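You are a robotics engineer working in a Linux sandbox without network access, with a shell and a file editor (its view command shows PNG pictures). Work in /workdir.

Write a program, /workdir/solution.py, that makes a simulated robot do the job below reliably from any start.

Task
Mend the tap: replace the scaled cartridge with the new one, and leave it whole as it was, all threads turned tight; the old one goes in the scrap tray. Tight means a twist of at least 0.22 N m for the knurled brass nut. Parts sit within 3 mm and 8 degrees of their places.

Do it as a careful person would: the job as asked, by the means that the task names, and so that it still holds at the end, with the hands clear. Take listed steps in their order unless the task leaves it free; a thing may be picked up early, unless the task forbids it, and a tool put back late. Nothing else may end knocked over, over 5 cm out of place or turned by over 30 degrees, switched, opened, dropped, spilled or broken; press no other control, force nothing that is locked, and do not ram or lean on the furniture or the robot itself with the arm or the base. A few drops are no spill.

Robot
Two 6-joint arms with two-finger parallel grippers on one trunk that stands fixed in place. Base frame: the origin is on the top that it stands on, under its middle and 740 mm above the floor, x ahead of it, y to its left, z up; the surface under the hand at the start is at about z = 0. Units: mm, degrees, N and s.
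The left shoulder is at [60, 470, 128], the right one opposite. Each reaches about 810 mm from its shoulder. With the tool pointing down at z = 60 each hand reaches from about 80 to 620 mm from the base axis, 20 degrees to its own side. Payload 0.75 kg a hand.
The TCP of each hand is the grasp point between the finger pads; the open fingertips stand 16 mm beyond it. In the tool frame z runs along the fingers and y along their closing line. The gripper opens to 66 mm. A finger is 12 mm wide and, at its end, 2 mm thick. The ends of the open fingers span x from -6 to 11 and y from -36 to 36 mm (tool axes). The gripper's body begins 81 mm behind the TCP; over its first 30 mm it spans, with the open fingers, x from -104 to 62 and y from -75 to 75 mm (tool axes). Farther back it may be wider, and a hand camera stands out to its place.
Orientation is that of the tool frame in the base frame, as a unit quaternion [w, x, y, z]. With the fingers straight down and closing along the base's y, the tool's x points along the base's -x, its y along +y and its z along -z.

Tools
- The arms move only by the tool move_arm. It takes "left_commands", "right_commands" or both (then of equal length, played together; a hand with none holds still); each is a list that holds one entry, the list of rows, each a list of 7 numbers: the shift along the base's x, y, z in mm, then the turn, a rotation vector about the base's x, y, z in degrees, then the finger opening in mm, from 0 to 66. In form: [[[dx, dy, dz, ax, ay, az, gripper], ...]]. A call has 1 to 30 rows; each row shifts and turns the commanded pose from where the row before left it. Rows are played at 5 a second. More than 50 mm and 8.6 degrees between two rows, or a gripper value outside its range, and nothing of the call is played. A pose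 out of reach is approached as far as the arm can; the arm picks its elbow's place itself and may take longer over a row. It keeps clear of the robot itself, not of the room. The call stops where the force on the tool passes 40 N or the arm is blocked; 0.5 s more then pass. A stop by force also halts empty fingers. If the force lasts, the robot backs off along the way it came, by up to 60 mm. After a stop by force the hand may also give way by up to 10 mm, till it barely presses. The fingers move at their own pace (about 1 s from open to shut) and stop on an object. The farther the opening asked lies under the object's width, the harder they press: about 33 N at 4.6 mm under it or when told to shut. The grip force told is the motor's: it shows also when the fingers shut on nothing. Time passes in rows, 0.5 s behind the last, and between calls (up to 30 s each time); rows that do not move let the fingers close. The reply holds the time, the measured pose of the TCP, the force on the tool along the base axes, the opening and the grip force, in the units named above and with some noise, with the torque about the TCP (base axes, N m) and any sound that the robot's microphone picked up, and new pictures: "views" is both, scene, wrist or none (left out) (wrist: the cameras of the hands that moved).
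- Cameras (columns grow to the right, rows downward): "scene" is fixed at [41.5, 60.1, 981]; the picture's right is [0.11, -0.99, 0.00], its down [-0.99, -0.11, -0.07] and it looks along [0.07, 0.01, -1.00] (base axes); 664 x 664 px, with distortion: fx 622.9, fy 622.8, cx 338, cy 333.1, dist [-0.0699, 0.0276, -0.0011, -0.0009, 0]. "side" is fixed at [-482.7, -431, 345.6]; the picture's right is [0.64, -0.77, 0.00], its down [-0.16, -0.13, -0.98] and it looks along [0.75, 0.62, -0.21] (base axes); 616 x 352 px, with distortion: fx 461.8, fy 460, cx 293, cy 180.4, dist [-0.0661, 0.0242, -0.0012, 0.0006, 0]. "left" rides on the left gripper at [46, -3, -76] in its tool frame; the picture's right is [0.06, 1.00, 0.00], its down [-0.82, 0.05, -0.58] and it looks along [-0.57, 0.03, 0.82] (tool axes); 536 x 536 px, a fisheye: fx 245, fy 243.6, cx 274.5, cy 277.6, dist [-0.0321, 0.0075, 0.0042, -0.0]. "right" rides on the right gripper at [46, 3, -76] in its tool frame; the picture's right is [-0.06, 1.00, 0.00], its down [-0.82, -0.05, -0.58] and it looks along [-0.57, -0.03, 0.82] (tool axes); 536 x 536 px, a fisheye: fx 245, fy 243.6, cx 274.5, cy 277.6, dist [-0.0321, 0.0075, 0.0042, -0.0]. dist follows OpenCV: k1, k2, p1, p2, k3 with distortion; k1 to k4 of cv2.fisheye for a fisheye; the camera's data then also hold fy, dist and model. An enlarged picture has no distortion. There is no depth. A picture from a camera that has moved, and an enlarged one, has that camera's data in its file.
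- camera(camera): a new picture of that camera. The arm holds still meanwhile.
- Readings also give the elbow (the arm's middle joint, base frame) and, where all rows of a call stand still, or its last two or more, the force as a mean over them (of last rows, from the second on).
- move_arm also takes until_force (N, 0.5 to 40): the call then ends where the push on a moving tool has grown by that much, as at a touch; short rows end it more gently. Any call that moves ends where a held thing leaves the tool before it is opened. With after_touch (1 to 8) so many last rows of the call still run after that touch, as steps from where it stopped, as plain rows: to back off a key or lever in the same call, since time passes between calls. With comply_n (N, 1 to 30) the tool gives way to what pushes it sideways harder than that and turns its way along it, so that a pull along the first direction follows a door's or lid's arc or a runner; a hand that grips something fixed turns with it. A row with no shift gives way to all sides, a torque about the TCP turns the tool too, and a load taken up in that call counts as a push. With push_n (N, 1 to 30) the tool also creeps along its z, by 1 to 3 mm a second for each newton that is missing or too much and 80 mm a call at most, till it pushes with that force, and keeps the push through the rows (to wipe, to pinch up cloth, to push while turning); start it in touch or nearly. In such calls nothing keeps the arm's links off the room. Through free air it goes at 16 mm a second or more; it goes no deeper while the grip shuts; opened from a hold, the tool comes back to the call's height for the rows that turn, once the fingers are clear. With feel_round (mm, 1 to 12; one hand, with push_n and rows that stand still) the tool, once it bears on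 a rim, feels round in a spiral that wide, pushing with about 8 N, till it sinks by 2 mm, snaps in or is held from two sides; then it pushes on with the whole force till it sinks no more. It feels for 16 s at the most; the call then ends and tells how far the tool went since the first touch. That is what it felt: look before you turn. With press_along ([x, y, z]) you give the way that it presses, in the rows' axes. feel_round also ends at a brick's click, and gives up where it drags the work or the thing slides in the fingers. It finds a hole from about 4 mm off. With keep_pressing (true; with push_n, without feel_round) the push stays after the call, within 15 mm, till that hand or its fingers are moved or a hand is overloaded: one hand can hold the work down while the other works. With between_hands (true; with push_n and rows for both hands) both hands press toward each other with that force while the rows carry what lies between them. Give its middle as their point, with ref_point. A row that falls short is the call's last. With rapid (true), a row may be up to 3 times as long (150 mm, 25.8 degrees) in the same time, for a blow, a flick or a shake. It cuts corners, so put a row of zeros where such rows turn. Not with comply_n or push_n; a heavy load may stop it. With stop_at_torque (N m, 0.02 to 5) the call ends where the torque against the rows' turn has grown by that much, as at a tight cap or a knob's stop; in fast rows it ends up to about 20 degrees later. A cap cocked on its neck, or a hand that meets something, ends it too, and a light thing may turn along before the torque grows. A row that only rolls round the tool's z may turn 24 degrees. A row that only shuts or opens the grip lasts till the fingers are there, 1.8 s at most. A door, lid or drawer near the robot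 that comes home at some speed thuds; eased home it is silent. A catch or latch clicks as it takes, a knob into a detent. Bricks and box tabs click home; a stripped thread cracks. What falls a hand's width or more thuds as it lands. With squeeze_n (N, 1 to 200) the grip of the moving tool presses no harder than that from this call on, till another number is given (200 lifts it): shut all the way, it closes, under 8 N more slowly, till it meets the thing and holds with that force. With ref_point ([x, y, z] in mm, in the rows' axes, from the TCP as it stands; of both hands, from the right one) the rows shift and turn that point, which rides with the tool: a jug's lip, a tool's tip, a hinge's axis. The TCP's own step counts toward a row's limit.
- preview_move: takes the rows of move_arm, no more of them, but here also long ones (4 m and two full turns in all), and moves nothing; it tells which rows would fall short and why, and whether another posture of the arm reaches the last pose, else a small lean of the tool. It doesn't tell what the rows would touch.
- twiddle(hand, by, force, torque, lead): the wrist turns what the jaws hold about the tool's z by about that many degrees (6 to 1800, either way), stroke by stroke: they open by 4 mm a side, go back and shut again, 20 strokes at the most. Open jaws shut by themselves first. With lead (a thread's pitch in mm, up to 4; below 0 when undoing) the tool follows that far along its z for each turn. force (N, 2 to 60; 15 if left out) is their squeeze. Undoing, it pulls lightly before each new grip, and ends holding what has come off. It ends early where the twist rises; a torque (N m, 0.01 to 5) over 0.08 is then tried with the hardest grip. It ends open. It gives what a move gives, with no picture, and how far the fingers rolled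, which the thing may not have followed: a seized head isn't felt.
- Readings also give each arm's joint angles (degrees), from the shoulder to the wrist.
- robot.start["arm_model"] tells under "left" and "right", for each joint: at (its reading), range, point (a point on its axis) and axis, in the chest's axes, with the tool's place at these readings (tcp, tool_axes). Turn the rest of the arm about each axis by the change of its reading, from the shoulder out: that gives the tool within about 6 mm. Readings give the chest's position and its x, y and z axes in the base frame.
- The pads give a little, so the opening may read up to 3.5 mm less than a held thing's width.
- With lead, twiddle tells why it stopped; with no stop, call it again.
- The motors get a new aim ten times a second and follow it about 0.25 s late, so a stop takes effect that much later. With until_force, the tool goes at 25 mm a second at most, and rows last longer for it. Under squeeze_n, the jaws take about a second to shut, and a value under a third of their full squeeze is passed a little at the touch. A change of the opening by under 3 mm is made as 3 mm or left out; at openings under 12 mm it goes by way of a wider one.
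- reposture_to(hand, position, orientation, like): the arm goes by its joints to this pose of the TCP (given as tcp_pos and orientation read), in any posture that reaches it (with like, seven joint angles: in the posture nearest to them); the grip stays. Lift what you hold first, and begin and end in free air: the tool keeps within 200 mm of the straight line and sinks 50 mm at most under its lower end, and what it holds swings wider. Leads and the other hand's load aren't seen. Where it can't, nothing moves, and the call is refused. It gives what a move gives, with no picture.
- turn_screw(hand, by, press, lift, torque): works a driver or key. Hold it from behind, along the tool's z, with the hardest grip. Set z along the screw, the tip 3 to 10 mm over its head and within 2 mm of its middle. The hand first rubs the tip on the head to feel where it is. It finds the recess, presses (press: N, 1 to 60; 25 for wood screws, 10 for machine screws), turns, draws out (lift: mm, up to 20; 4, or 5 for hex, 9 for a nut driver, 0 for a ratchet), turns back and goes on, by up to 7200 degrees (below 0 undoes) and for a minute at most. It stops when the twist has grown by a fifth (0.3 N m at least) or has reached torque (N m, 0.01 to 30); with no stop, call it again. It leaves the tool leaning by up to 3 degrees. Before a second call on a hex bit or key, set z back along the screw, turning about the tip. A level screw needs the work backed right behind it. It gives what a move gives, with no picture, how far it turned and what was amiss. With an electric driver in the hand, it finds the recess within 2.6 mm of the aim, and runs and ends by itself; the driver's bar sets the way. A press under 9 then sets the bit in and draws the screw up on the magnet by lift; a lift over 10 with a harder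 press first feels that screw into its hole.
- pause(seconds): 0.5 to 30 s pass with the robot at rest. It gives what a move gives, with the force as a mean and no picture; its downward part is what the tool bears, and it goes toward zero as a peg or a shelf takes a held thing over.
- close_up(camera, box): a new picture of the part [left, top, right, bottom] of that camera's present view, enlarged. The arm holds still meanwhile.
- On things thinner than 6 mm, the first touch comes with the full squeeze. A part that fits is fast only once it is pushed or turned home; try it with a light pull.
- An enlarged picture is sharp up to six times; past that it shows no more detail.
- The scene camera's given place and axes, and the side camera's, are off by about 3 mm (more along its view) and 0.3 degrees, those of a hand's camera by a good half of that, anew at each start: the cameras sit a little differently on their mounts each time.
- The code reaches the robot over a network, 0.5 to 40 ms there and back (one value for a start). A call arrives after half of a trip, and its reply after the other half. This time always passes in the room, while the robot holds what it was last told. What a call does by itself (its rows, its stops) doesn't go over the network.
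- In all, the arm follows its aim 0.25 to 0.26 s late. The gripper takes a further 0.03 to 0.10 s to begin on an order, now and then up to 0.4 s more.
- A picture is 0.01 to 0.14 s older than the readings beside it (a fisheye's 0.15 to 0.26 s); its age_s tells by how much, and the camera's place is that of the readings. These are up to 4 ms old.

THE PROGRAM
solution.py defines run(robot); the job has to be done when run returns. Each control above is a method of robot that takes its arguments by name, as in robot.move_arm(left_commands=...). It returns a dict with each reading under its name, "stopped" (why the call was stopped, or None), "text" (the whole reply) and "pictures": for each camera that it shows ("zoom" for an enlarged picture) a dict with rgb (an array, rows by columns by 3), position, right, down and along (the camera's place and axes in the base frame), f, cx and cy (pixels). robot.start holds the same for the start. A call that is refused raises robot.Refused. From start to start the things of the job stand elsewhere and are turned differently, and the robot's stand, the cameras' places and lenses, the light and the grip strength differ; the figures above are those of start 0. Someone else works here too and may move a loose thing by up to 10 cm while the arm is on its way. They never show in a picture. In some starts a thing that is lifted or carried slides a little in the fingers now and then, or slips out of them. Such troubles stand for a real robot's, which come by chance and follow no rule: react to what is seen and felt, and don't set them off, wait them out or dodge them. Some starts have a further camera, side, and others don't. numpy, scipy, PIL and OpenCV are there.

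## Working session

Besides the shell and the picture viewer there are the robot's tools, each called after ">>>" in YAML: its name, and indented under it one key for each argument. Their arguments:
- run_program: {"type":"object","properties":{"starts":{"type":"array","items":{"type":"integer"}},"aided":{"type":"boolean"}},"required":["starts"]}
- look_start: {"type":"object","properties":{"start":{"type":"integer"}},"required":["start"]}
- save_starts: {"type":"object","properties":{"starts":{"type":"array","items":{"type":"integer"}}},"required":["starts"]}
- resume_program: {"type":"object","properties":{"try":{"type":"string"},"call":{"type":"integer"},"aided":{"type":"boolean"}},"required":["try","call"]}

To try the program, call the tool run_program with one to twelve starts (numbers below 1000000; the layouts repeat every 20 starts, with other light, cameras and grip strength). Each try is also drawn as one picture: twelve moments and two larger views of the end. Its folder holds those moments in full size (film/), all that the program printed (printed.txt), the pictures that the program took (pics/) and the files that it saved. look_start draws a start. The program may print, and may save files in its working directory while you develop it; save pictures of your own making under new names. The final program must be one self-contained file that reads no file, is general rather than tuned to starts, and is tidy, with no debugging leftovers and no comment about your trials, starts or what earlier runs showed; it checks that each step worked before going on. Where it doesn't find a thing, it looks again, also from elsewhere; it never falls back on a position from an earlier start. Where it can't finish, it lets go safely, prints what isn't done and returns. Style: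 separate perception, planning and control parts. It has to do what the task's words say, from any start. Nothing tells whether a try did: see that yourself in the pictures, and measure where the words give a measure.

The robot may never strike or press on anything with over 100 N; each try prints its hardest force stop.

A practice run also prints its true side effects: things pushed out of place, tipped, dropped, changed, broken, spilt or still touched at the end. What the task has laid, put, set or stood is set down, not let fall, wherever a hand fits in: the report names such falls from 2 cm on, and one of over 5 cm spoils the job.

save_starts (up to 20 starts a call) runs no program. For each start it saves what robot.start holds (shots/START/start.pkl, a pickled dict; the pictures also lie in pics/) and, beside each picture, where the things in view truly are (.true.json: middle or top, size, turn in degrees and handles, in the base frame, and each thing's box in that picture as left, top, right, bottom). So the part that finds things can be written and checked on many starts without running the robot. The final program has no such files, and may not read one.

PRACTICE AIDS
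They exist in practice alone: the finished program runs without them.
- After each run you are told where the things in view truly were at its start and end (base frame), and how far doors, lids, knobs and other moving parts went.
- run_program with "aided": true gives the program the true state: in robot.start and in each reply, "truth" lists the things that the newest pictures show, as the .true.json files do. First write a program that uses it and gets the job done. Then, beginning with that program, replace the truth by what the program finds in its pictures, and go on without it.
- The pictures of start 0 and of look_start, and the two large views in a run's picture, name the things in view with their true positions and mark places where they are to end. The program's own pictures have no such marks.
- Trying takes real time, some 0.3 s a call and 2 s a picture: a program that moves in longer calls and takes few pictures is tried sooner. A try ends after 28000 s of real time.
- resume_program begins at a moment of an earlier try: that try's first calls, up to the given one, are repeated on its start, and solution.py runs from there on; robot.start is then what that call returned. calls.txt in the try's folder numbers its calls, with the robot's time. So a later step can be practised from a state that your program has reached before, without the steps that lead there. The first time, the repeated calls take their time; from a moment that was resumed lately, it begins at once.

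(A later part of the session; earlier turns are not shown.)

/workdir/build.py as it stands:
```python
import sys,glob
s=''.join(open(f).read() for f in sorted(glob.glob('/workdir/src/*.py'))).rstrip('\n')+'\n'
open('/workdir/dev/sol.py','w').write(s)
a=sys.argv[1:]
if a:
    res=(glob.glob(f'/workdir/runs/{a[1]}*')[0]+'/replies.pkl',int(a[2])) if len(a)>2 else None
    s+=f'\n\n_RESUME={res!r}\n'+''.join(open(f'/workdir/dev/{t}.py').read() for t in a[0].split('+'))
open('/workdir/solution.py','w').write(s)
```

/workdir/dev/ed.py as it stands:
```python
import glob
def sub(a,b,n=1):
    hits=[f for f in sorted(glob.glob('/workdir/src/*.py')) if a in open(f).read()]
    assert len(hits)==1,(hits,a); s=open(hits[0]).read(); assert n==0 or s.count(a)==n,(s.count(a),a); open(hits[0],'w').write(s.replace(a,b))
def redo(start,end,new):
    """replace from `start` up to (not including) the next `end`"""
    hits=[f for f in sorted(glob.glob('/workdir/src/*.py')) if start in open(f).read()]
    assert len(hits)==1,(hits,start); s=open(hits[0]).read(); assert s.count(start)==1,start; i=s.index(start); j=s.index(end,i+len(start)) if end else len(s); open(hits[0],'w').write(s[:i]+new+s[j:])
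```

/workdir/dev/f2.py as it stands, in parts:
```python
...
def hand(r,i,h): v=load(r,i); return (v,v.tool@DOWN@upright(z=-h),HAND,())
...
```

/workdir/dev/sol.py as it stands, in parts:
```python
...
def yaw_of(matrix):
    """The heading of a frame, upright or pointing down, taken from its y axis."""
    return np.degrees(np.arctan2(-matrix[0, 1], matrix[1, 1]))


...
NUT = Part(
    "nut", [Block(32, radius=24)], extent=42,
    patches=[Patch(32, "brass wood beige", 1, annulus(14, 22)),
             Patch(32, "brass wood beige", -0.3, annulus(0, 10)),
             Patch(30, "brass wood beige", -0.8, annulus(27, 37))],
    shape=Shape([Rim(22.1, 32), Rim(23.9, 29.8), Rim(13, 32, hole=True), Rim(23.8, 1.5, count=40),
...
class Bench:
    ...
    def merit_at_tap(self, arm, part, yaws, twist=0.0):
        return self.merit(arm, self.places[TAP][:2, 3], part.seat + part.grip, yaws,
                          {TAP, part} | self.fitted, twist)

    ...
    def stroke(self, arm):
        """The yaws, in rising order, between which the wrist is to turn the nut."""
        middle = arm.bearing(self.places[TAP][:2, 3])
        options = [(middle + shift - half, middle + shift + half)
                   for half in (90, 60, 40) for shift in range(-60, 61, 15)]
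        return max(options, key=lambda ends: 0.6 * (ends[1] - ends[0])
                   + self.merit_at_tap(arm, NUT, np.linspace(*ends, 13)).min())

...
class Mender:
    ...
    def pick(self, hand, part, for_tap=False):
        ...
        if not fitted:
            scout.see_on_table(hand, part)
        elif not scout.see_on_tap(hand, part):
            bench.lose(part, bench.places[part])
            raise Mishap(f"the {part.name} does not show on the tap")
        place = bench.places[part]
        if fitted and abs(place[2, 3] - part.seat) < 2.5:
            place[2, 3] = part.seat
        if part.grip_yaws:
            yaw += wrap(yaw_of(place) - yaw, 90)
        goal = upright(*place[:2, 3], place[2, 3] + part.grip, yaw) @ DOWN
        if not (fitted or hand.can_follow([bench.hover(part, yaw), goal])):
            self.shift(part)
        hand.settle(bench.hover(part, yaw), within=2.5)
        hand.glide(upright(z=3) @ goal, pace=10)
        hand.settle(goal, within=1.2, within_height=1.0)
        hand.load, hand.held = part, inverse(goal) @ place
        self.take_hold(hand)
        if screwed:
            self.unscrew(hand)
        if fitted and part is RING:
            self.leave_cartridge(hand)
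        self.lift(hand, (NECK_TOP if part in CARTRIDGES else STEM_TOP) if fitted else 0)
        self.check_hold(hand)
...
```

```bash
cd /workdir; d=$(ls -d runs/059*); echo $d; awk '/^fit the nut/{f=1} f' $d/log.txt | grep -v "match nut s0.[2-5]" | head -50 | cut -c1-190
```

```text
runs/059_start155
fit the nut
   #114 t400 search nut (None,25) s0.79 [279.6 199.9   0.6] y-0.0 t0.0
   #115 t400 match nut s0.78 [281.1 198.9   0.5] y160.3 t0.1 d[-1.7  0.4 -0.1 -0.1  0.1 -0. ]
    c261 settle x1 [282.5 199.6  66.8] y-9 o65.5 M0.09 miss [-1.4 -0.7 -0.4 -0.1  0.4 -0.6]
    c263 settle x1 [280.8 198.   27.6] y-10 o65.5 M-0.03 miss [ 0.3  1.  -0.1  0.2 -0.1  0.1]
    c264 set_fingers[0.0] x1 [281.2 198.6  27.4] y-10 o46.5 M0.06 under [281.2 198.6   0.4]
    c266 t410.5 !! stopped in row 13 (left hand): the held thing left the tool; the commanded pose is now the measured one / None {}
  the left arm stopped: stopped in row 13 (left hand): the held thing left the tool; the commanded pose is now the measured one
    c267 set_fingers[0.0] x1 [218.6  63.1 174. ] y16 o0.0 M-0.05 under [218.7  63.1 147. ]
    c269 set_fingers[20.0] x1 [218.   64.9 175.2] y15 o19.9 M-0.04 under [218.   65.1 148.2]
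   #123 t462 !! likeness nut at [346.6 -88.9  20. ] s0.17 mid[337.1 -85.9  16.9] t97
   #124 t498 !! likeness nut at [211.   44.6 100. ] s0.11 mid[210.3  41.6  66.9] t13
   #125 t526 !! likeness nut at [218.6  63.1  20. ] s0.11 mid[235.8  52.1  22.2] t105
    c292 t560 !! swing_in right [339.9 -86.2  25.7] y-168 lean9
    c295 settle x2 [338.2 -85.1  65.7] y-168 o66.1 M-0.03 miss [ 0.4 -0.9 -0.7 -0.3 -0.1 -0.3]
    c296 settle x0 [338.1 -85.6  27.3] y-168 o66.1 M-0.01 miss [ 0.6 -0.4  0.8 -0.1 -0.2 -0.3]
    c298 set_fingers[0.0] x1 [341.8 -89.9  23.4] y-169 o31.9 M-0.06
    c303 t586 !! swing_in right [ 118.1 -120.2   32.3] y-0 lean0 left90
    c308 touch_down x4 [ 118.4 -120.5   21.2] y-0 o31.4 M-0.03 under [ 118.3 -136.4   12.1]
    c312 set_fingers[51.4] x1 [ 118.5 -124.5   21.5] y0 o51.2 M-0.02 under [ 118.5 -140.6   12.7]
   #127 t620 !! likeness nut at [ 128.2 -121.9   20. ] s0.35 mid[ 125.7 -123.4   20.9] t92
    c322 t642 !! swing_in right [ 123.7 -123.1   24.6] y90 lean22
   #128 t642 match nut s0.74 [ 125.6 -139.2   28.7] y90.0 t90.5 d[-7.1 -2.   0.1  0.2 -1.8 -0. ]
    c325 settle x2 [ 124.8 -122.3   75.9] y90 o66.1 M0.07 miss [ 0.7 -0.4  1.4  0.3 -0.1  0.2]
    c327 settle x1 [ 126.6 -122.9   38.2] y90 o66.1 M0.00 miss [-1.1  0.3  2.   0.5  0.   0.4]
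    c329 set_fingers[0.0] x1 [ 125.9 -122.8   30.2] y90 o45.6 M-0.08
    c335 t669 !! swing_in right [  96.6 -162.1   22.9] y60 lean52 left18
    c339 touch_down x3 [  94.4 -160.3   24.3] y60 o45.6 M-0.00 under [  93.8 -161.3    7.5]
    c343 set_fingers[65.6] x1 [  94.4 -163.4   23.5] y60 o65.5 M-0.02 under [  93.8 -164.8    6.7]
   #129 t705 !! likeness nut at [ 101.8 -162.9   20. ] s0.35 mid[  95.  -166.4   11.7] t179
    c355 t737 !! swing_in right [  89.9 -167.7   19.7] y-148 lean41
   #130 t737 match nut s0.73 [  98.2 -162.3   30.5] y1.7 t178.8 d[-3.7  2.3 -2.4 -0.5  1.9  0.2]
    c359 settle x3 [  94.1 -165.6   65.5] y-148 o65.5 M0.03 miss [-1.2  0.4  1.8 -0.1  0.2  0.3]
    c361 settle x1 [  92.1 -165.9   29.8] y-148 o65.5 M-0.05 miss [ 0.8  0.7  0.4  0.3 -0.2 -0.1]
    c363 set_fingers[0.0] x1 [  93.8 -165.6   21.1] y-148 o46.2 M0.01
    c369 t768 !! swing_in right [  97.3 -168.    28.8] y60 lean52 left88
    c373 touch_down x3 [  97.2 -166.8   27.2] y60 o45.9 M0.05 under [  93.3 -173.6   21.1]
    c377 set_fingers[65.4] x1 [  98.2 -168.9   23.9] y60 o65.5 M-0.03 under [  94.2 -175.7   17.8]
   #131 t805 !! likeness nut at [ 100.9 -163.4   20. ] s0.34 mid[ 102.2 -165.7   17.9] t88
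    c388 t830 !! swing_in right [ 100.7 -164.1   21.3] y61 lean28
   #132 t830 match nut s0.76 [  91.7 -179.8   27. ] y59.6 t89.5 d[-9.8  0.2 -1.   1.9  1.6  0. ]
    c393 settle x4 [  99.7 -164.7   76. ] y62 o65.5 M-0.02 miss [ 0.3 -0.6 -0.4  0.3 -0.2 -0.4]
    c394 settle x0 [  99.  -165.1   39. ] y62 o65.5 M0.01 miss [ 1.  -0.1 -0.3 -0.2 -0.2 -0.4]
    c396 set_fingers[0.0] x1 [ 100.2 -165.1   30.5] y62 o45.4 M0.03
    c402 t858 !! swing_in right [  96.8 -101.8   22.3] y60 lean46 left14
    c405 touch_down x2 [  93.1 -100.9   24.7] y61 o45.4 M0.02 under [  92.6 -101.5    7.4]
    c409 set_fingers[65.4] x1 [  93.7 -101.7   24.9] y60 o65.2 M0.05 under [  93.2 -102.4    7.6]
   #133 t893 !! likeness nut at [ 97.  -98.8  20. ] s0.45 mid[ 95.  -99.8  15.7] t2
   #134 t920 search nut (None,25) s0.93 [  97.5 -101.4    0. ] y-0.0 t0.0
   #135 t920 match nut s0.79 [  96.  -100.8    2.8] y-91.8 t0.4 d[-0.6 -1.5  2.8 -0.3  0.3  0. ]
```

```bash
cd /workdir; python build.py dbg; rm -rf src_v53; cp -r src src_v53; df -h /workdir | tail -1; cat dev/sum.py
```

```text
/dev/vda        252G   20G   62G  24% /
import sys,glob,re,pickle,numpy as np
import os; LOW=float(os.environ.get('LOW',.0))
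for pat in sys.argv[1:]:
  for d in sorted(glob.glob(f'/workdir/runs/{pat}*')):
    try: L=open(d+'/log.txt').read().splitlines()
    except FileNotFoundError: continue
    step='';out=[];st={}
    want=False
    for l in L:
        if want and ' true ' in l: out.append('        -> '+l.strip()[:40]+' ... '+l[l.index(' true '):]); want=False
        if 'left the tool' in l and '!!' in l: want=True; l=re.sub(r'\(\w+ hand\): the held.*measured one','LEFT',l)
        elif 'left the tool' in l: continue
        if not l.startswith(' '): step=l.replace('take off the','-').replace('fit the','+').replace('put the scaled cartridge into the scrap tray','scrap').replace(' ','')[:6]; continue
        if not l.startswith('   ') and f'[{step}] {l.strip()}' not in out: out.append(f'[{step}] {l.strip()}')
        if ' stir ' in l: st[step]=st.get(step,0)+1
        if '!!' in l and 'torque grew' not in l and '/ snap' not in l and '/ pop' not in l: out.append(f'[{step}] {l.strip()[:130]}')
    G=pickle.load(open(d+'/log.pkl','rb')); mins={}
    for i,e in enumerate(G):
        if e['kind']=='match':
            same=i+1<len(G) and G[i+1]['kind']=='match' and G[i+1]['name']==e['name'] and G[i+1]['by']=='best_match' and e['support']<=.8
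            if not same and e['support']<LOW: out.append(f"low #{e['n']} {e['name']} {e['by']} {e['support']:.2f}")
            if e['by']=='see_load' and e['support']>.6:
                dd=np.linalg.inv(e['guess'])@e['pose']; t=np.degrees(np.arccos(min(dd[2,2],1)))
                if t>6 or np.linalg.norm(dd[:3,3])>7: out.append(f"slide #{e['n']} {e['name']} {np.round(dd[:3,3],1)} {t:.0f}deg")
    print(d.split('/')[-1],'stirs',st,'|',[l for l in L if not l.startswith(' ')][-1][:70]); 
    for o in out[:14]: print('     ',o)
```

>>> run_program:
  starts: [162,163,164,165,166,167,168,169,170,171,172,173]

```text
start 162: the program ran to its end; ended at 636 s after 391 calls; force stops 0; side effects: none; picture: runs/060_start162/film.png
truly, at the start (base frame, mm): cartridge middle [120.0, -122.0, 43.0], turned -86.0 degrees; chrome dome cover middle [271.0, 50.0, 87.0], turned -180.0 degrees; chrome tap lever middle [271.0, 82.0, 135.0], turned -180.0 degrees; scrap tray top [248.0, -272.0, 4.0], turned -91.0 degrees; scrap tray middle [248.0, -272.0, 15.0], turned -91.0 degrees; tap leaflet middle [577.0, 22.0, 133.0], turned -102.0 degrees
truly, at the end (base frame, mm): cartridge middle [271.0, 49.0, 91.0], turned 177.0 degrees; chrome dome cover middle [271.0, 50.0, 87.0], turned -174.0 degrees; chrome tap lever middle [272.0, 82.0, 135.0], turned 179.0 degrees; scaled cartridge middle [247.0, -275.0, 47.0], turned 140.0 degrees; scrap tray top [248.0, -272.0, 4.0], turned -91.0 degrees; scrap tray middle [248.0, -272.0, 15.0], turned -91.0 degrees
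The tap is mended.

start 163: the program ran to its end; ended at 615 s after 377 calls; force stops 0; side effects: none; picture: runs/060_start163/film.png
truly, at the start (base frame, mm): cartridge middle [189.0, -22.0, 43.0], turned 65.0 degrees; chrome dome cover middle [221.0, 100.0, 87.0], turned -180.0 degrees; chrome tap lever middle [221.0, 132.0, 135.0], turned -180.0 degrees; scrap tray top [258.0, -172.0, 4.0], turned -111.0 degrees; scrap tray middle [258.0, -172.0, 15.0], turned -111.0 degrees; tap leaflet middle [522.0, 313.0, 133.0], turned -108.0 degrees
truly, at the end (base frame, mm): cartridge middle [221.0, 99.0, 91.0], turned -180.0 degrees; chrome dome cover middle [221.0, 100.0, 87.0], turned 179.0 degrees; chrome tap lever middle [219.0, 132.0, 135.0], turned -177.0 degrees; scaled cartridge middle [259.0, -176.0, 47.0], turned 150.0 degrees; scrap tray top [258.0, -172.0, 4.0], turned -111.0 degrees; tap leaflet middle [522.0, 313.0, 133.0], turned -108.0 degrees; scrap tray middle [258.0, -172.0, 15.0], turned -111.0 degrees
The tap is mended.

start 164: the program ran to its end; ended at 636 s after 389 calls; force stops 0; side effects: none; picture: runs/060_start164/film.png
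truly, at the start (base frame, mm): cartridge middle [280.0, -47.0, 43.0], turned -145.0 degrees; chrome dome cover middle [221.0, 50.0, 87.0], turned -180.0 degrees; chrome tap lever middle [221.0, 82.0, 135.0], turned -180.0 degrees; scrap tray top [211.0, -273.0, 4.0], turned -92.0 degrees; tap leaflet middle [439.0, 258.0, 133.0], turned -83.0 degrees; scrap tray middle [211.0, -273.0, 15.0], turned -92.0 degrees
truly, at the end (base frame, mm): cartridge middle [221.0, 49.0, 91.0], turned 180.0 degrees; chrome dome cover middle [221.0, 50.0, 87.0], turned -179.0 degrees; chrome tap lever middle [221.0, 82.0, 135.0], turned -180.0 degrees; scaled cartridge middle [212.0, -273.0, 47.0], turned 140.0 degrees; scrap tray top [211.0, -273.0, 4.0], turned -92.0 degrees; tap leaflet middle [439.0, 258.0, 133.0], turned -83.0 degrees; scrap tray middle [211.0, -273.0, 15.0], turned -92.0 degrees
The tap is mended.

start 165: the program ran to its end; ended at 666 s after 384 calls; force stops 0; side effects: none; picture: runs/060_start165/film.png
truly, at the start (base frame, mm): cartridge middle [119.0, -29.0, 43.0], turned -45.0 degrees; chrome dome cover middle [271.0, 100.0, 87.0], turned -180.0 degrees; chrome tap lever middle [271.0, 132.0, 135.0], turned 180.0 degrees; scrap tray top [377.0, -146.0, 4.0], turned -125.0 degrees; tap leaflet middle [488.0, 309.0, 133.0], turned -99.0 degrees; scrap tray middle [377.0, -146.0, 15.0], turned -125.0 degrees
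truly, at the end (base frame, mm): cartridge middle [271.0, 99.0, 91.0], turned 180.0 degrees; chrome dome cover middle [271.0, 100.0, 87.0], turned 180.0 degrees; chrome tap lever middle [271.0, 132.0, 135.0], turned 180.0 degrees; scaled cartridge middle [375.0, -149.0, 47.0], turned 130.0 degrees; scrap tray top [377.0, -146.0, 4.0], turned -125.0 degrees; tap leaflet middle [488.0, 309.0, 133.0], turned -99.0 degrees
  the lever does not stand where it was
The tap is mended.

start 166: the program ran to its end; ended at 640 s after 395 calls; force stops 0; side effects: none; picture: runs/060_start166/film.png
truly, at the start (base frame, mm): cartridge middle [158.0, -1.0, 43.0], turned -128.0 degrees; chrome dome cover middle [121.0, 100.0, 87.0], turned -180.0 degrees; chrome tap lever middle [121.0, 132.0, 135.0], turned 180.0 degrees; scrap tray top [123.0, -162.0, 4.0], turned -89.0 degrees; tap leaflet middle [460.0, 332.0, 133.0], turned -69.0 degrees
truly, at the end (base frame, mm): cartridge middle [121.0, 98.0, 91.0], turned -180.0 degrees; chrome dome cover middle [121.0, 100.0, 87.0], turned -179.0 degrees; chrome tap lever middle [121.0, 132.0, 135.0], turned -180.0 degrees; scaled cartridge middle [121.0, -163.0, 47.0], turned 170.0 degrees; scrap tray top [123.0, -162.0, 4.0], turned -89.0 degrees; tap leaflet middle [460.0, 332.0, 133.0], turned -69.0 degrees
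  the left arm stopped: stopped in row 8 (left hand): the held thing left the tool; the commanded pose is now the measured one
  the nut has shifted in the fingers
The tap is mended.

start 167: the program ran to its end; ended at 569 s after 345 calls; force stops 0; side effects: none; picture: runs/060_start167/film.png
truly, at the start (base frame, mm): cartridge middle [194.0, -145.0, 43.0], turned 36.0 degrees; chrome dome cover middle [221.0, 0.0, 87.0], turned -180.0 degrees; chrome tap lever middle [221.0, 32.0, 135.0], turned 180.0 degrees; scrap tray top [224.0, -308.0, 4.0], turned -108.0 degrees; tap leaflet middle [441.0, 103.0, 133.0], turned -108.0 degrees; scrap tray middle [224.0, -308.0, 15.0], turned -108.0 degrees
truly, at the end (base frame, mm): cartridge middle [221.0, -1.0, 91.0], turned -180.0 degrees; chrome dome cover middle [221.0, 0.0, 87.0], turned 174.0 degrees; chrome tap lever middle [222.0, 32.0, 135.0], turned 179.0 degrees; scaled cartridge middle [222.0, -311.0, 47.0], turned 139.0 degrees; scrap tray top [224.0, -308.0, 4.0], turned -108.0 degrees; scrap tray middle [224.0, -308.0, 15.0], turned -108.0 degrees
The tap is mended.

start 168: the program ran to its end; ended at 664 s after 384 calls; force stops 0; side effects: none; picture: runs/060_start168/film.png
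truly, at the start (base frame, mm): cartridge middle [149.0, 88.0, 43.0], turned -117.0 degrees; chrome dome cover middle [271.0, 100.0, 87.0], turned -180.0 degrees; chrome tap lever middle [271.0, 132.0, 135.0], turned 180.0 degrees; scrap tray top [267.0, -133.0, 4.0], turned -81.0 degrees; tap leaflet middle [495.0, 309.0, 133.0], turned -90.0 degrees; scrap tray middle [267.0, -133.0, 15.0], turned -81.0 degrees
truly, at the end (base frame, mm): cartridge middle [271.0, 99.0, 91.0], turned -179.0 degrees; chrome dome cover middle [271.0, 100.0, 87.0], turned -180.0 degrees; chrome tap lever middle [270.0, 132.0, 135.0], turned -179.0 degrees; scaled cartridge middle [264.0, -134.0, 47.0], turned 151.0 degrees; scrap tray top [267.0, -133.0, 4.0], turned -81.0 degrees; tap leaflet middle [495.0, 309.0, 133.0], turned -90.0 degrees
  the nut does not stand where it was
The tap is mended.

start 169: the program ran to its end; ended at 611 s after 384 calls; force stops 0; side effects: none; picture: runs/060_start169/film.png
truly, at the start (base frame, mm): cartridge middle [207.0, 20.0, 43.0], turned 7.0 degrees; chrome dome cover middle [271.0, 100.0, 87.0], turned -180.0 degrees; chrome tap lever middle [271.0, 132.0, 135.0], turned -180.0 degrees; scrap tray top [349.0, -110.0, 4.0], turned 83.0 degrees; scrap tray middle [349.0, -110.0, 15.0], turned 83.0 degrees; tap leaflet middle [609.0, 193.0, 133.0], turned -96.0 degrees
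truly, at the end (base frame, mm): cartridge middle [271.0, 99.0, 91.0], turned -178.0 degrees; chrome dome cover middle [271.0, 100.0, 87.0], turned 179.0 degrees; chrome tap lever middle [270.0, 132.0, 135.0], turned -179.0 degrees; scaled cartridge middle [347.0, -108.0, 47.0], turned 141.0 degrees; scrap tray top [349.0, -110.0, 4.0], turned 83.0 degrees
The tap is mended.

start 170: the program ran to its end; ended at 610 s after 361 calls; force stops 0; side effects: none; picture: runs/060_start170/film.png
truly, at the start (base frame, mm): cartridge middle [302.0, 137.0, 43.0], turned 23.0 degrees; chrome dome cover middle [171.0, 100.0, 87.0], turned -180.0 degrees; chrome tap lever middle [171.0, 132.0, 135.0], turned 180.0 degrees; scrap tray top [116.0, -171.0, 4.0], turned 125.0 degrees; tap leaflet middle [464.0, 115.0, 133.0], turned -90.0 degrees
truly, at the end (base frame, mm): cartridge middle [171.0, 99.0, 91.0], turned 180.0 degrees; chrome dome cover middle [171.0, 100.0, 87.0], turned -171.0 degrees; chrome tap lever middle [170.0, 132.0, 135.0], turned -178.0 degrees; scaled cartridge middle [115.0, -173.0, 47.0], turned 170.0 degrees; scrap tray top [116.0, -171.0, 4.0], turned 125.0 degrees
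The tap is mended.

start 171: the program ran to its end; ended at 766 s after 448 calls; force stops 0; side effects: none; picture: runs/060_start171/film.png
truly, at the start (base frame, mm): cartridge middle [5.0, -92.0, 43.0], turned 13.0 degrees; chrome dome cover middle [171.0, 50.0, 87.0], turned -180.0 degrees; chrome tap lever middle [171.0, 82.0, 135.0], turned 180.0 degrees; scrap tray top [276.0, -134.0, 4.0], turned -55.0 degrees; tap leaflet middle [446.0, 267.0, 133.0], turned -82.0 degrees; scrap tray middle [276.0, -134.0, 15.0], turned -55.0 degrees
truly, at the end (base frame, mm): cartridge middle [171.0, 48.0, 91.0], turned -178.0 degrees; chrome dome cover middle [171.0, 50.0, 87.0], turned 168.0 degrees; chrome tap lever middle [170.0, 82.0, 135.0], turned -178.0 degrees; scaled cartridge middle [274.0, -137.0, 47.0], turned 149.0 degrees; scrap tray top [276.0, -134.0, 4.0], turned -55.0 degrees; tap leaflet middle [446.0, 267.0, 133.0], turned -82.0 degrees
  the new cartridge stood awkwardly and has been moved
The tap is mended.

start 172: the program ran to its end; ended at 601 s after 370 calls; force stops 0; side effects: none; picture: runs/060_start172/film.png
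truly, at the start (base frame, mm): cartridge middle [285.0, 149.0, 43.0], turned -146.0 degrees; chrome dome cover middle [171.0, 100.0, 87.0], turned -180.0 degrees; chrome tap lever middle [171.0, 132.0, 135.0], turned 180.0 degrees; scrap tray top [112.0, -143.0, 4.0], turned -68.0 degrees; tap leaflet middle [468.0, 133.0, 133.0], turned -95.0 degrees
truly, at the end (base frame, mm): cartridge middle [171.0, 99.0, 91.0], turned -178.0 degrees; chrome dome cover middle [171.0, 100.0, 87.0], turned 178.0 degrees; chrome tap lever middle [170.0, 132.0, 135.0], turned -177.0 degrees; scaled cartridge middle [109.0, -147.0, 47.0], turned 171.0 degrees; scrap tray top [112.0, -143.0, 4.0], turned -68.0 degrees
The tap is mended.

start 173: the program ran to its end; ended at 616 s after 387 calls; force stops 0; side effects: none; picture: runs/060_start173/film.png
truly, at the start (base frame, mm): cartridge middle [174.0, 118.0, 43.0], turned 171.0 degrees; chrome dome cover middle [271.0, 100.0, 87.0], turned -180.0 degrees; chrome tap lever middle [271.0, 132.0, 135.0], turned -180.0 degrees; scrap tray top [288.0, -104.0, 4.0], turned 24.0 degrees; scrap tray middle [288.0, -104.0, 15.0], turned 24.0 degrees; tap leaflet middle [507.0, 155.0, 133.0], turned -90.0 degrees
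truly, at the end (base frame, mm): cartridge middle [271.0, 99.0, 91.0], turned -178.0 degrees; chrome dome cover middle [271.0, 100.0, 87.0], turned 180.0 degrees; chrome tap lever middle [270.0, 132.0, 135.0], turned -178.0 degrees; scaled cartridge middle [288.0, -106.0, 47.0], turned 149.0 degrees; scrap tray top [288.0, -104.0, 4.0], turned 24.0 degrees
The tap is mended.
```

```bash
cd /workdir/dev; python sum.py 060; cat > e.py <<'EOF'
from ed import *
sub('''        if part.grip_yaws:
            yaw = yaw_of(tap) - yaw_of(hand.load_pose) + yaw_of(hand.pose)
        elif part is NUT:
            yaw = bench.stroke(hand.arm)[1]
        else:
            yaws = np.arange(-180, 180, 10.0)
            yaw = yaws[bench.merit_at_tap(hand.arm, part, yaws).argmax()]
''','''        yaw = yaw_of(tap) - yaw_of(hand.load_pose) + yaw_of(hand.pose)  # the part is then as it was
        if part is NUT:
            yaw = bench.stroke(hand.arm)[1]
        elif not part.grip_yaws:
            yaws = yaw + np.arange(-180, 180, 10.0)
            twist = np.clip(hand.arm.twist(tap[:2, 3], yaw), -60, 60)
            yaw = yaws[bench.merit_at_tap(hand.arm, part, yaws, twist).argmax()]
''')
EOF
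python e.py; cd ..; python build.py dbg; awk 'length>100' src/*.py
```

```text
060_start162 stirs {'+newca': 1, '+domec': 2, '+lever': 1} | The tap is mended.
060_start163 stirs {'+ring': 1, '+nut': 1, '+lever': 1} | The tap is mended.
060_start164 stirs {'+lever': 1} | The tap is mended.
060_start165 stirs {'+nut': 1, '+domec': 1} | The tap is mended.
      [+lever] the lever does not stand where it was
      [+lever] #123 t590 !! likeness lever at [114.8  60.7  20. ] s0.42 mid[113.5  64.5  18.8] t6
060_start166 stirs {'+domec': 1, '+lever': 1} | The tap is mended.
      [scrap] c133 t213.7 !! stopped in row 8 LEFT / None {}
      [+nut] the nut has shifted in the fingers
060_start167 stirs {} | The tap is mended.
060_start168 stirs {'+newca': 1, '+domec': 1} | The tap is mended.
      [+nut] the nut does not stand where it was
      [+nut] #83 t407 !! likeness nut at [ 55.2 235.5  20. ] s0.44 mid[ 57.2 228.8  18.4] t1
060_start169 stirs {'+domec': 1} | The tap is mended.
060_start170 stirs {'+newca': 1, '+ring': 1} | The tap is mended.
060_start171 stirs {'+newca': 1, '+nut': 1, '+domec': 1} | The tap is mended.
      [+newca] c188 t310 !! swing_in right [  1.8 -95.1  35.8] y-105 lean20
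      [+newca] c202 t342 !! swing_in right [  81.  -119.7   35.7] y20 lean19 left1
      [+newca] the new cartridge stood awkwardly and has been moved
      [+newca] #97 t381 !! likeness new cartridge at [  75.9 -118.4   20. ] s0.27 mid[  78.1 -123.4   34.3] t1
060_start172 stirs {} | The tap is mended.
060_start173 stirs {'+domec': 1, '+lever': 1} | The tap is mended.
```

>>> run_program:
  starts: [174,175,176,177,178,179,180,182,183,184,191,190]

```text
start 174: the program ran to its end; ended at 618 s after 377 calls; force stops 0; side effects: none; picture: runs/061_start174/film.png
truly, at the start (base frame, mm): cartridge middle [385.0, -82.0, 43.0], turned -154.0 degrees; chrome dome cover middle [271.0, 0.0, 87.0], turned -180.0 degrees; chrome tap lever middle [271.0, 32.0, 135.0], turned -180.0 degrees; scrap tray top [249.0, -162.0, 4.0], turned 5.0 degrees; scrap tray middle [249.0, -162.0, 15.0], turned 5.0 degrees; tap leaflet middle [528.0, 210.0, 133.0], turned -88.0 degrees
truly, at the end (base frame, mm): cartridge middle [271.0, -1.0, 91.0], turned 180.0 degrees; chrome dome cover middle [271.0, 0.0, 87.0], turned 173.0 degrees; chrome tap lever middle [269.0, 32.0, 135.0], turned -177.0 degrees; scaled cartridge middle [250.0, -164.0, 47.0], turned 148.0 degrees; scrap tray top [249.0, -162.0, 4.0], turned 5.0 degrees; tap leaflet middle [528.0, 210.0, 133.0], turned -88.0 degrees; scrap tray middle [249.0, -162.0, 15.0], turned 5.0 degrees
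The tap is mended.

start 175: the program ran to its end; ended at 584 s after 367 calls; force stops 0; side effects: none; picture: runs/061_start175/film.png
truly, at the start (base frame, mm): cartridge middle [106.0, -45.0, 43.0], turned 159.0 degrees; chrome dome cover middle [221.0, 50.0, 87.0], turned -180.0 degrees; chrome tap lever middle [221.0, 82.0, 135.0], turned -180.0 degrees; scrap tray top [276.0, -107.0, 4.0], turned -93.0 degrees; tap leaflet middle [463.0, 79.0, 133.0], turned -89.0 degrees; scrap tray middle [276.0, -107.0, 15.0], turned -93.0 degrees
truly, at the end (base frame, mm): cartridge middle [221.0, 48.0, 91.0], turned -179.0 degrees; chrome dome cover middle [221.0, 50.0, 87.0], turned 177.0 degrees; chrome tap lever middle [221.0, 82.0, 135.0], turned 179.0 degrees; scaled cartridge middle [275.0, -111.0, 47.0], turned 150.0 degrees; scrap tray top [276.0, -107.0, 4.0], turned -93.0 degrees
The tap is mended.

start 176: the program ran to its end; ended at 806 s after 463 calls; force stops 0; side effects: none; picture: runs/061_start176/film.png
truly, at the start (base frame, mm): cartridge middle [332.0, -26.0, 43.0], turned -69.0 degrees; chrome dome cover middle [271.0, 50.0, 87.0], turned -180.0 degrees; chrome tap lever middle [271.0, 82.0, 135.0], turned -180.0 degrees; scrap tray top [190.0, -223.0, 4.0], turned -89.0 degrees; scrap tray middle [190.0, -223.0, 15.0], turned -89.0 degrees; tap leaflet middle [655.0, 32.0, 133.0], turned -86.0 degrees
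truly, at the end (base frame, mm): cartridge middle [271.0, 49.0, 91.0], turned -180.0 degrees; chrome dome cover middle [271.0, 50.0, 87.0], turned 173.0 degrees; chrome tap lever middle [271.0, 82.0, 135.0], turned -179.0 degrees; scaled cartridge middle [193.0, -225.0, 47.0], turned 149.0 degrees; scrap tray top [190.0, -223.0, 4.0], turned -89.0 degrees; scrap tray middle [190.0, -223.0, 15.0], turned -89.0 degrees
  the right arm stopped: stopped in row 11 (right hand): the held thing left the tool; the commanded pose is now the measured one
  the ring does not stand where it was
  the ring stood awkwardly and has been moved
The tap is mended.

start 177: the program ran to its end; ended at 571 s after 349 calls; force stops 0; side effects: none; picture: runs/061_start177/film.png
truly, at the start (base frame, mm): cartridge middle [45.0, 216.0, 43.0], turned 125.0 degrees; chrome dome cover middle [121.0, 100.0, 87.0], turned -180.0 degrees; chrome tap lever middle [121.0, 132.0, 135.0], turned 180.0 degrees; scrap tray top [46.0, -159.0, 4.0], turned -62.0 degrees; tap leaflet middle [501.0, 192.0, 133.0], turned -85.0 degrees
truly, at the end (base frame, mm): cartridge middle [121.0, 99.0, 91.0], turned -179.0 degrees; chrome dome cover middle [121.0, 100.0, 87.0], turned -179.0 degrees; chrome tap lever middle [121.0, 132.0, 135.0], turned 180.0 degrees; scaled cartridge middle [48.0, -161.0, 47.0], turned 179.0 degrees; scrap tray top [46.0, -159.0, 4.0], turned -62.0 degrees; tap leaflet middle [501.0, 192.0, 133.0], turned -85.0 degrees
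The tap is mended.

start 178: the program ran to its end; ended at 586 s after 361 calls; force stops 0; side effects: none; picture: runs/061_start178/film.png
truly, at the start (base frame, mm): cartridge middle [284.0, 207.0, 43.0], turned 99.0 degrees; chrome dome cover middle [221.0, 50.0, 87.0], turned -180.0 degrees; chrome tap lever middle [221.0, 82.0, 135.0], turned -180.0 degrees; scrap tray top [187.0, -234.0, 4.0], turned -67.0 degrees; scrap tray middle [187.0, -234.0, 15.0], turned -67.0 degrees; tap leaflet middle [575.0, 178.0, 133.0], turned -78.0 degrees
truly, at the end (base frame, mm): cartridge middle [221.0, 49.0, 91.0], turned -180.0 degrees; chrome dome cover middle [221.0, 50.0, 87.0], turned 178.0 degrees; chrome tap lever middle [220.0, 82.0, 135.0], turned -179.0 degrees; scaled cartridge middle [187.0, -233.0, 47.0], turned 151.0 degrees; scrap tray top [186.0, -234.0, 4.0], turned -67.0 degrees; scrap tray middle [186.0, -234.0, 15.0], turned -67.0 degrees
The tap is mended.

start 179: the program ran to its end; ended at 605 s after 380 calls; force stops 0; side effects: none; picture: runs/061_start179/film.png
truly, at the start (base frame, mm): cartridge middle [330.0, 35.0, 43.0], turned 45.0 degrees; chrome dome cover middle [221.0, 100.0, 87.0], turned -180.0 degrees; chrome tap lever middle [221.0, 132.0, 135.0], turned -180.0 degrees; scrap tray top [274.0, -94.0, 4.0], turned 179.0 degrees; scrap tray middle [274.0, -94.0, 15.0], turned 179.0 degrees; tap leaflet middle [528.0, 119.0, 133.0], turned -108.0 degrees
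truly, at the end (base frame, mm): cartridge middle [221.0, 99.0, 91.0], turned -179.0 degrees; chrome dome cover middle [221.0, 100.0, 87.0], turned 176.0 degrees; chrome tap lever middle [221.0, 132.0, 135.0], turned 179.0 degrees; scaled cartridge middle [276.0, -95.0, 47.0], turned 150.0 degrees; scrap tray top [274.0, -94.0, 4.0], turned 179.0 degrees
The tap is mended.

start 180: the program ran to its end; ended at 596 s after 358 calls; force stops 0; side effects: none; picture: runs/061_start180/film.png
truly, at the start (base frame, mm): cartridge middle [201.0, -24.0, 43.0], turned 81.0 degrees; chrome dome cover middle [121.0, 50.0, 87.0], turned -180.0 degrees; chrome tap lever middle [121.0, 82.0, 135.0], turned 180.0 degrees; scrap tray top [183.0, -117.0, 4.0], turned -2.0 degrees; tap leaflet middle [416.0, 16.0, 133.0], turned -100.0 degrees; scrap tray middle [183.0, -117.0, 15.0], turned -2.0 degrees
truly, at the end (base frame, mm): cartridge middle [121.0, 48.0, 91.0], turned -180.0 degrees; chrome dome cover middle [121.0, 50.0, 87.0], turned -180.0 degrees; chrome tap lever middle [122.0, 82.0, 135.0], turned 179.0 degrees; scaled cartridge middle [182.0, -121.0, 47.0], turned 158.0 degrees; scrap tray top [183.0, -117.0, 4.0], turned -2.0 degrees
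The tap is mended.

start 182: the program ran to its end; ended at 657 s after 411 calls; force stops 0; side effects: none; picture: runs/061_start182/film.png
truly, at the start (base frame, mm): cartridge middle [120.0, -122.0, 43.0], turned -86.0 degrees; chrome dome cover middle [271.0, 50.0, 87.0], turned -180.0 degrees; chrome tap lever middle [271.0, 82.0, 135.0], turned -180.0 degrees; scrap tray top [248.0, -272.0, 4.0], turned -91.0 degrees; scrap tray middle [248.0, -272.0, 15.0], turned -91.0 degrees; tap leaflet middle [577.0, 22.0, 133.0], turned -102.0 degrees
truly, at the end (base frame, mm): cartridge middle [271.0, 49.0, 91.0], turned 179.0 degrees; chrome dome cover middle [271.0, 50.0, 87.0], turned 179.0 degrees; chrome tap lever middle [271.0, 82.0, 135.0], turned 179.0 degrees; scaled cartridge middle [246.0, -272.0, 47.0], turned 140.0 degrees; scrap tray top [248.0, -272.0, 4.0], turned -91.0 degrees; scrap tray middle [248.0, -272.0, 15.0], turned -91.0 degrees
  the lever has shifted in the fingers
The tap is mended.

start 183: the program ran to its end; ended at 628 s after 385 calls; force stops 0; side effects: none; picture: runs/061_start183/film.png
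truly, at the start (base frame, mm): cartridge middle [189.0, -22.0, 43.0], turned 65.0 degrees; chrome dome cover middle [221.0, 100.0, 87.0], turned -180.0 degrees; chrome tap lever middle [221.0, 132.0, 135.0], turned 180.0 degrees; scrap tray top [258.0, -172.0, 4.0], turned -111.0 degrees; tap leaflet middle [522.0, 313.0, 133.0], turned -108.0 degrees; scrap tray middle [258.0, -172.0, 15.0], turned -111.0 degrees
truly, at the end (base frame, mm): cartridge middle [221.0, 99.0, 91.0], turned 179.0 degrees; chrome dome cover middle [221.0, 100.0, 87.0], turned 179.0 degrees; chrome tap lever middle [221.0, 132.0, 135.0], turned 179.0 degrees; scaled cartridge middle [260.0, -175.0, 47.0], turned 149.0 degrees; scrap tray top [258.0, -172.0, 4.0], turned -111.0 degrees; tap leaflet middle [522.0, 313.0, 133.0], turned -108.0 degrees; scrap tray middle [258.0, -172.0, 15.0], turned -111.0 degrees
The tap is mended.

start 184: the program ran to its end; ended at 650 s after 397 calls; force stops 0; side effects: none; picture: runs/061_start184/film.png
truly, at the start (base frame, mm): cartridge middle [280.0, -47.0, 43.0], turned -145.0 degrees; chrome dome cover middle [221.0, 50.0, 87.0], turned -180.0 degrees; chrome tap lever middle [221.0, 82.0, 135.0], turned 180.0 degrees; scrap tray top [211.0, -273.0, 4.0], turned -92.0 degrees; tap leaflet middle [439.0, 258.0, 133.0], turned -83.0 degrees; scrap tray middle [211.0, -273.0, 15.0], turned -92.0 degrees
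truly, at the end (base frame, mm): cartridge middle [221.0, 48.0, 91.0], turned 179.0 degrees; chrome dome cover middle [221.0, 50.0, 87.0], turned 177.0 degrees; chrome tap lever middle [221.0, 82.0, 135.0], turned -180.0 degrees; scaled cartridge middle [208.0, -277.0, 47.0], turned 141.0 degrees; scrap tray top [211.0, -273.0, 4.0], turned -92.0 degrees; tap leaflet middle [439.0, 258.0, 133.0], turned -83.0 degrees; scrap tray middle [211.0, -273.0, 15.0], turned -92.0 degrees
The tap is mended.

start 191: the program ran to its end; ended at 769 s after 449 calls; force stops 0; side effects: none; picture: runs/061_start191/film.png
truly, at the start (base frame, mm): cartridge middle [5.0, -92.0, 43.0], turned 13.0 degrees; chrome dome cover middle [171.0, 50.0, 87.0], turned -180.0 degrees; chrome tap lever middle [171.0, 82.0, 135.0], turned -180.0 degrees; scrap tray top [276.0, -134.0, 4.0], turned -55.0 degrees; tap leaflet middle [446.0, 267.0, 133.0], turned -82.0 degrees; scrap tray middle [276.0, -134.0, 15.0], turned -55.0 degrees
truly, at the end (base frame, mm): cartridge middle [171.0, 48.0, 91.0], turned 180.0 degrees; chrome dome cover middle [171.0, 50.0, 87.0], turned -179.0 degrees; chrome tap lever middle [170.0, 82.0, 135.0], turned -179.0 degrees; scaled cartridge middle [277.0, -136.0, 47.0], turned 149.0 degrees; scrap tray top [276.0, -134.0, 4.0], turned -55.0 degrees; tap leaflet middle [446.0, 267.0, 133.0], turned -82.0 degrees
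  the new cartridge stood awkwardly and has been moved
The tap is mended.

start 190: the program ran to its end; ended at 599 s after 368 calls; force stops 0; side effects: none; picture: runs/061_start190/film.png
truly, at the start (base frame, mm): cartridge middle [302.0, 137.0, 43.0], turned 23.0 degrees; chrome dome cover middle [171.0, 100.0, 87.0], turned -180.0 degrees; chrome tap lever middle [171.0, 132.0, 135.0], turned 180.0 degrees; scrap tray top [116.0, -171.0, 4.0], turned 125.0 degrees; tap leaflet middle [464.0, 115.0, 133.0], turned -90.0 degrees
truly, at the end (base frame, mm): cartridge middle [171.0, 99.0, 91.0], turned -180.0 degrees; chrome dome cover middle [171.0, 100.0, 87.0], turned -179.0 degrees; chrome tap lever middle [170.0, 132.0, 135.0], turned -179.0 degrees; scaled cartridge middle [116.0, -173.0, 47.0], turned 170.0 degrees; scrap tray top [116.0, -171.0, 4.0], turned 125.0 degrees
The tap is mended.
```

```bash
cd /workdir; python dev/sum.py 061_start176 057_start156 061_start182; grep -nE "ring|^[a-z]" runs/061_start176/log.txt | grep -vE "match ring s0.[0-4]" | cut -c1-140 | head -40; echo; grep -n -B8 -A3 "ring is not between" runs/057_start156/log.txt | cut -c1-150
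```

```text
061_start176 stirs {'+nut': 1} | The tap is mended.
      [+newca] c195 t303.1 !! stopped in row 11 LEFT / None {}
      [+newca] #73 t327 !! likeness new cartridge at [161.1 -51.7  20. ] s0.28 mid[164.1 -58.2  33.5] t1
      [+ring] the ring does not stand where it was
      [+ring] #91 t431 !! likeness ring at [341.9  81.6  20. ] s0.36 mid[347.9  81.6   4.6] t10
      [+ring] c259 t456 !! swing_in left [350.8  83.4  18.6] y17 lean10
      [+ring] c270 t481 !! swing_in left [441.8 100.8  20.5] y-0 lean7 left3
      [+ring] the ring stood awkwardly and has been moved
      [+ring] #95 t516 !! likeness ring at [434.4 100.8  20. ] s0.34 mid[439.2 102.6   3.3] t7
057_start156 stirs {'+nut': 1} | The tap is mended.
      [-ring] c130 t206.3 !! stopped in row 5 LEFT / thud {}
      [-ring] #44 t232 !! likeness ring at [205.7  -7.   20. ] s0.23 mid[209.7   2.   24.1] t7
      [-ring] c152 t262 !! swing_in left [207.4   0.9  33.6] y-161 lean19
      [-ring] the ring is not between the fingers as it should be
      [-ring] #46 t303 !! likeness ring at [205.7  -6.   20. ] s0.27 mid[210.7   3.7  11. ] t11
      [-ring] c180 t322 !! swing_in left [205.4   3.5  26. ] y-137 lean20
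      [-ring] c193 t348 !! swing_in left [263.1 259.2  21.4] y-0 lean13 left7
      [-ring] #50 t381 !! likeness ring at [254.7 244.8  20. ] s0.34 mid[257.7 259.8   5.3] t1
      [scrap] c247 t450.9 !! stopped in row 5 LEFT / None {}
      [scrap] #67 t473 !! likeness scaled cartridge at [145.2 -66.7  20. ] s0.21 mid[144.7 -67.2  39.7] t0
061_start182 stirs {'+newca': 1} | The tap is mended.
      [+lever] the lever has shifted in the fingers
1:find the things
22:take off the lever
35:take off the dome cover
48:take off the nut
91:take off the ring
92:   #34 t188 match ring s0.84 [271.9  49.3  88.9] y0.4 t0.1 d[-0.1 -0.5 -1.1 -0.   0.   0. ]
99:   #38 t202 match ring s0.67 [441.4 101.1  23.7] y19.9 t4.0 d[ 1.  -0.4  0.5 -3.1 -2.   0. ]
102:   #39 t211 search ring (None,25) s0.99 [440.8  98.4   0. ] y-0.0 t0.0
103:   #40 t211 match ring s0.79 [441.9  97.6  -1.4] y19.8 t0.2 d[ 0.7 -1.  -1.4 -0.2 -0.1  0. ]
104:put the scaled cartridge into the scrap tray
144:fit the new cartridge
182:fit the ring
183:   #89 t408 search ring (None,25) s0.13 [419.1  95.2  -1.4] y-0.0 t0.0
185:  the ring does not stand where it was
188:   #91 t431 !! likeness ring at [341.9  81.6  20. ] s0.36 mid[347.9  81.6   4.6] t10
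189:   #92 t448 search ring (None,25) s1.00 [348.   82.9   0. ] y-0.0 t0.0
190:   #93 t448 match ring s0.71 [348.3  82.7  -1.1] y2.0 t0.2 d[ 0.3 -0.3 -1.1 -0.1 -0.2 -0. ]
192:   #94 t456 match ring s0.80 [348.5  82.6  -1.5] y2.0 t3.0 d[ 0.2 -0.  -0.3  0.6 -2.9  0. ]
199:  the ring stood awkwardly and has been moved
202:   #95 t516 !! likeness ring at [434.4 100.8  20. ] s0.34 mid[439.2 102.6   3.3] t7
203:   #96 t533 search ring (None,25) s0.99 [438.6 102.5   0. ] y-0.0 t0.0
204:   #97 t533 match ring s0.79 [438.8 102.7  -1.7] y53.4 t0.4 d[ 0.2 -0.1 -1.7 -0.3 -0.1 -0. ]
205:   #98 t536 search ring (None,25) s1.00 [438.8 102.7  -1.7] y-0.0 t0.0
206:   #99 t536 match ring s0.77 [438.9 102.7  -1.7] y53.4 t0.6 d[ 0.1 -0.1  0.1 -0.5  0.3 -0. ]
210:   #100 t550 match ring s0.69 [274.9  46.9 159.6] y0.1 t2.7 d[ 0.6 -0.9  2.4 -2.4  0.2 -0. ]
217:   #102 t567 match ring s0.75 [271.7  49.3  89.8] y0.4 t0.1 d[-0.2 -0.7 -0.2 -0.   0.1  0. ]
218:fit the nut
270:fit the dome cover
285:fit the lever
300:move the hands clear

109-   #43 t224 match tap s0.68 [266.5  45.9  -1.6] y-0.4 t0.7 d[ 0.  -0.6 -0.1  0.1  0.7  0.1]
110-   cal [ 1.2 -1.6  2.2  0.8 -3.  -0.9] [ 1.4 -0.7  2.1] [ 0.  -0.2 -0. ] [265.6  47.7   0. ] y0.6 t0.0 res [-0.1 -0.6  0.3] 1.1
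111-   #44 t232 !! likeness ring at [205.7  -7.   20. ] s0.23 mid[209.7   2.   24.1] t7
112-    c152 t262 !! swing_in left [207.4   0.9  33.6] y-161 lean19
113-   #45 t262 match ring s0.47 [208.8   4.2  19.2] y8.3 t4.9 d[-0.4  1.1 -1.  -1.2 -1.1  3.9]
114-    c155 settle x2 [204.9   2.1  77.3] y-161 o56.0 M-0.00 miss [ 2.  -0.1  0.5 -0.1 -0.   0.2]
115-    c160 settle x4 [206.4   1.9  40.5] y-160 o56.0 M0.05 miss [ 0.4  0.2  0.2 -0.2 -0.2 -0.2]
116-    c162 set_fingers[0.0] x1 [206.6   1.2  34.1] y-161 o0.0 M0.03
117:  the ring is not between the fingers as it should be
118-    c163 set_fingers[0.0] x1 [206.6   1.3  33.9] y-161 o0.0 M0.01
119-    c165 set_fingers[20.0] x1 [206.4   1.7  33.8] y-161 o19.9 M-0.07
120-   #46 t303 !! likeness ring at [205.7  -6.   20. ] s0.27 mid[210.7   3.7  11. ] t11
```

```bash
cd /workdir; rm -rf src_v54; cp -r src src_v54; python build.py dbg+drop+ex22
```

```text
(no output)
```

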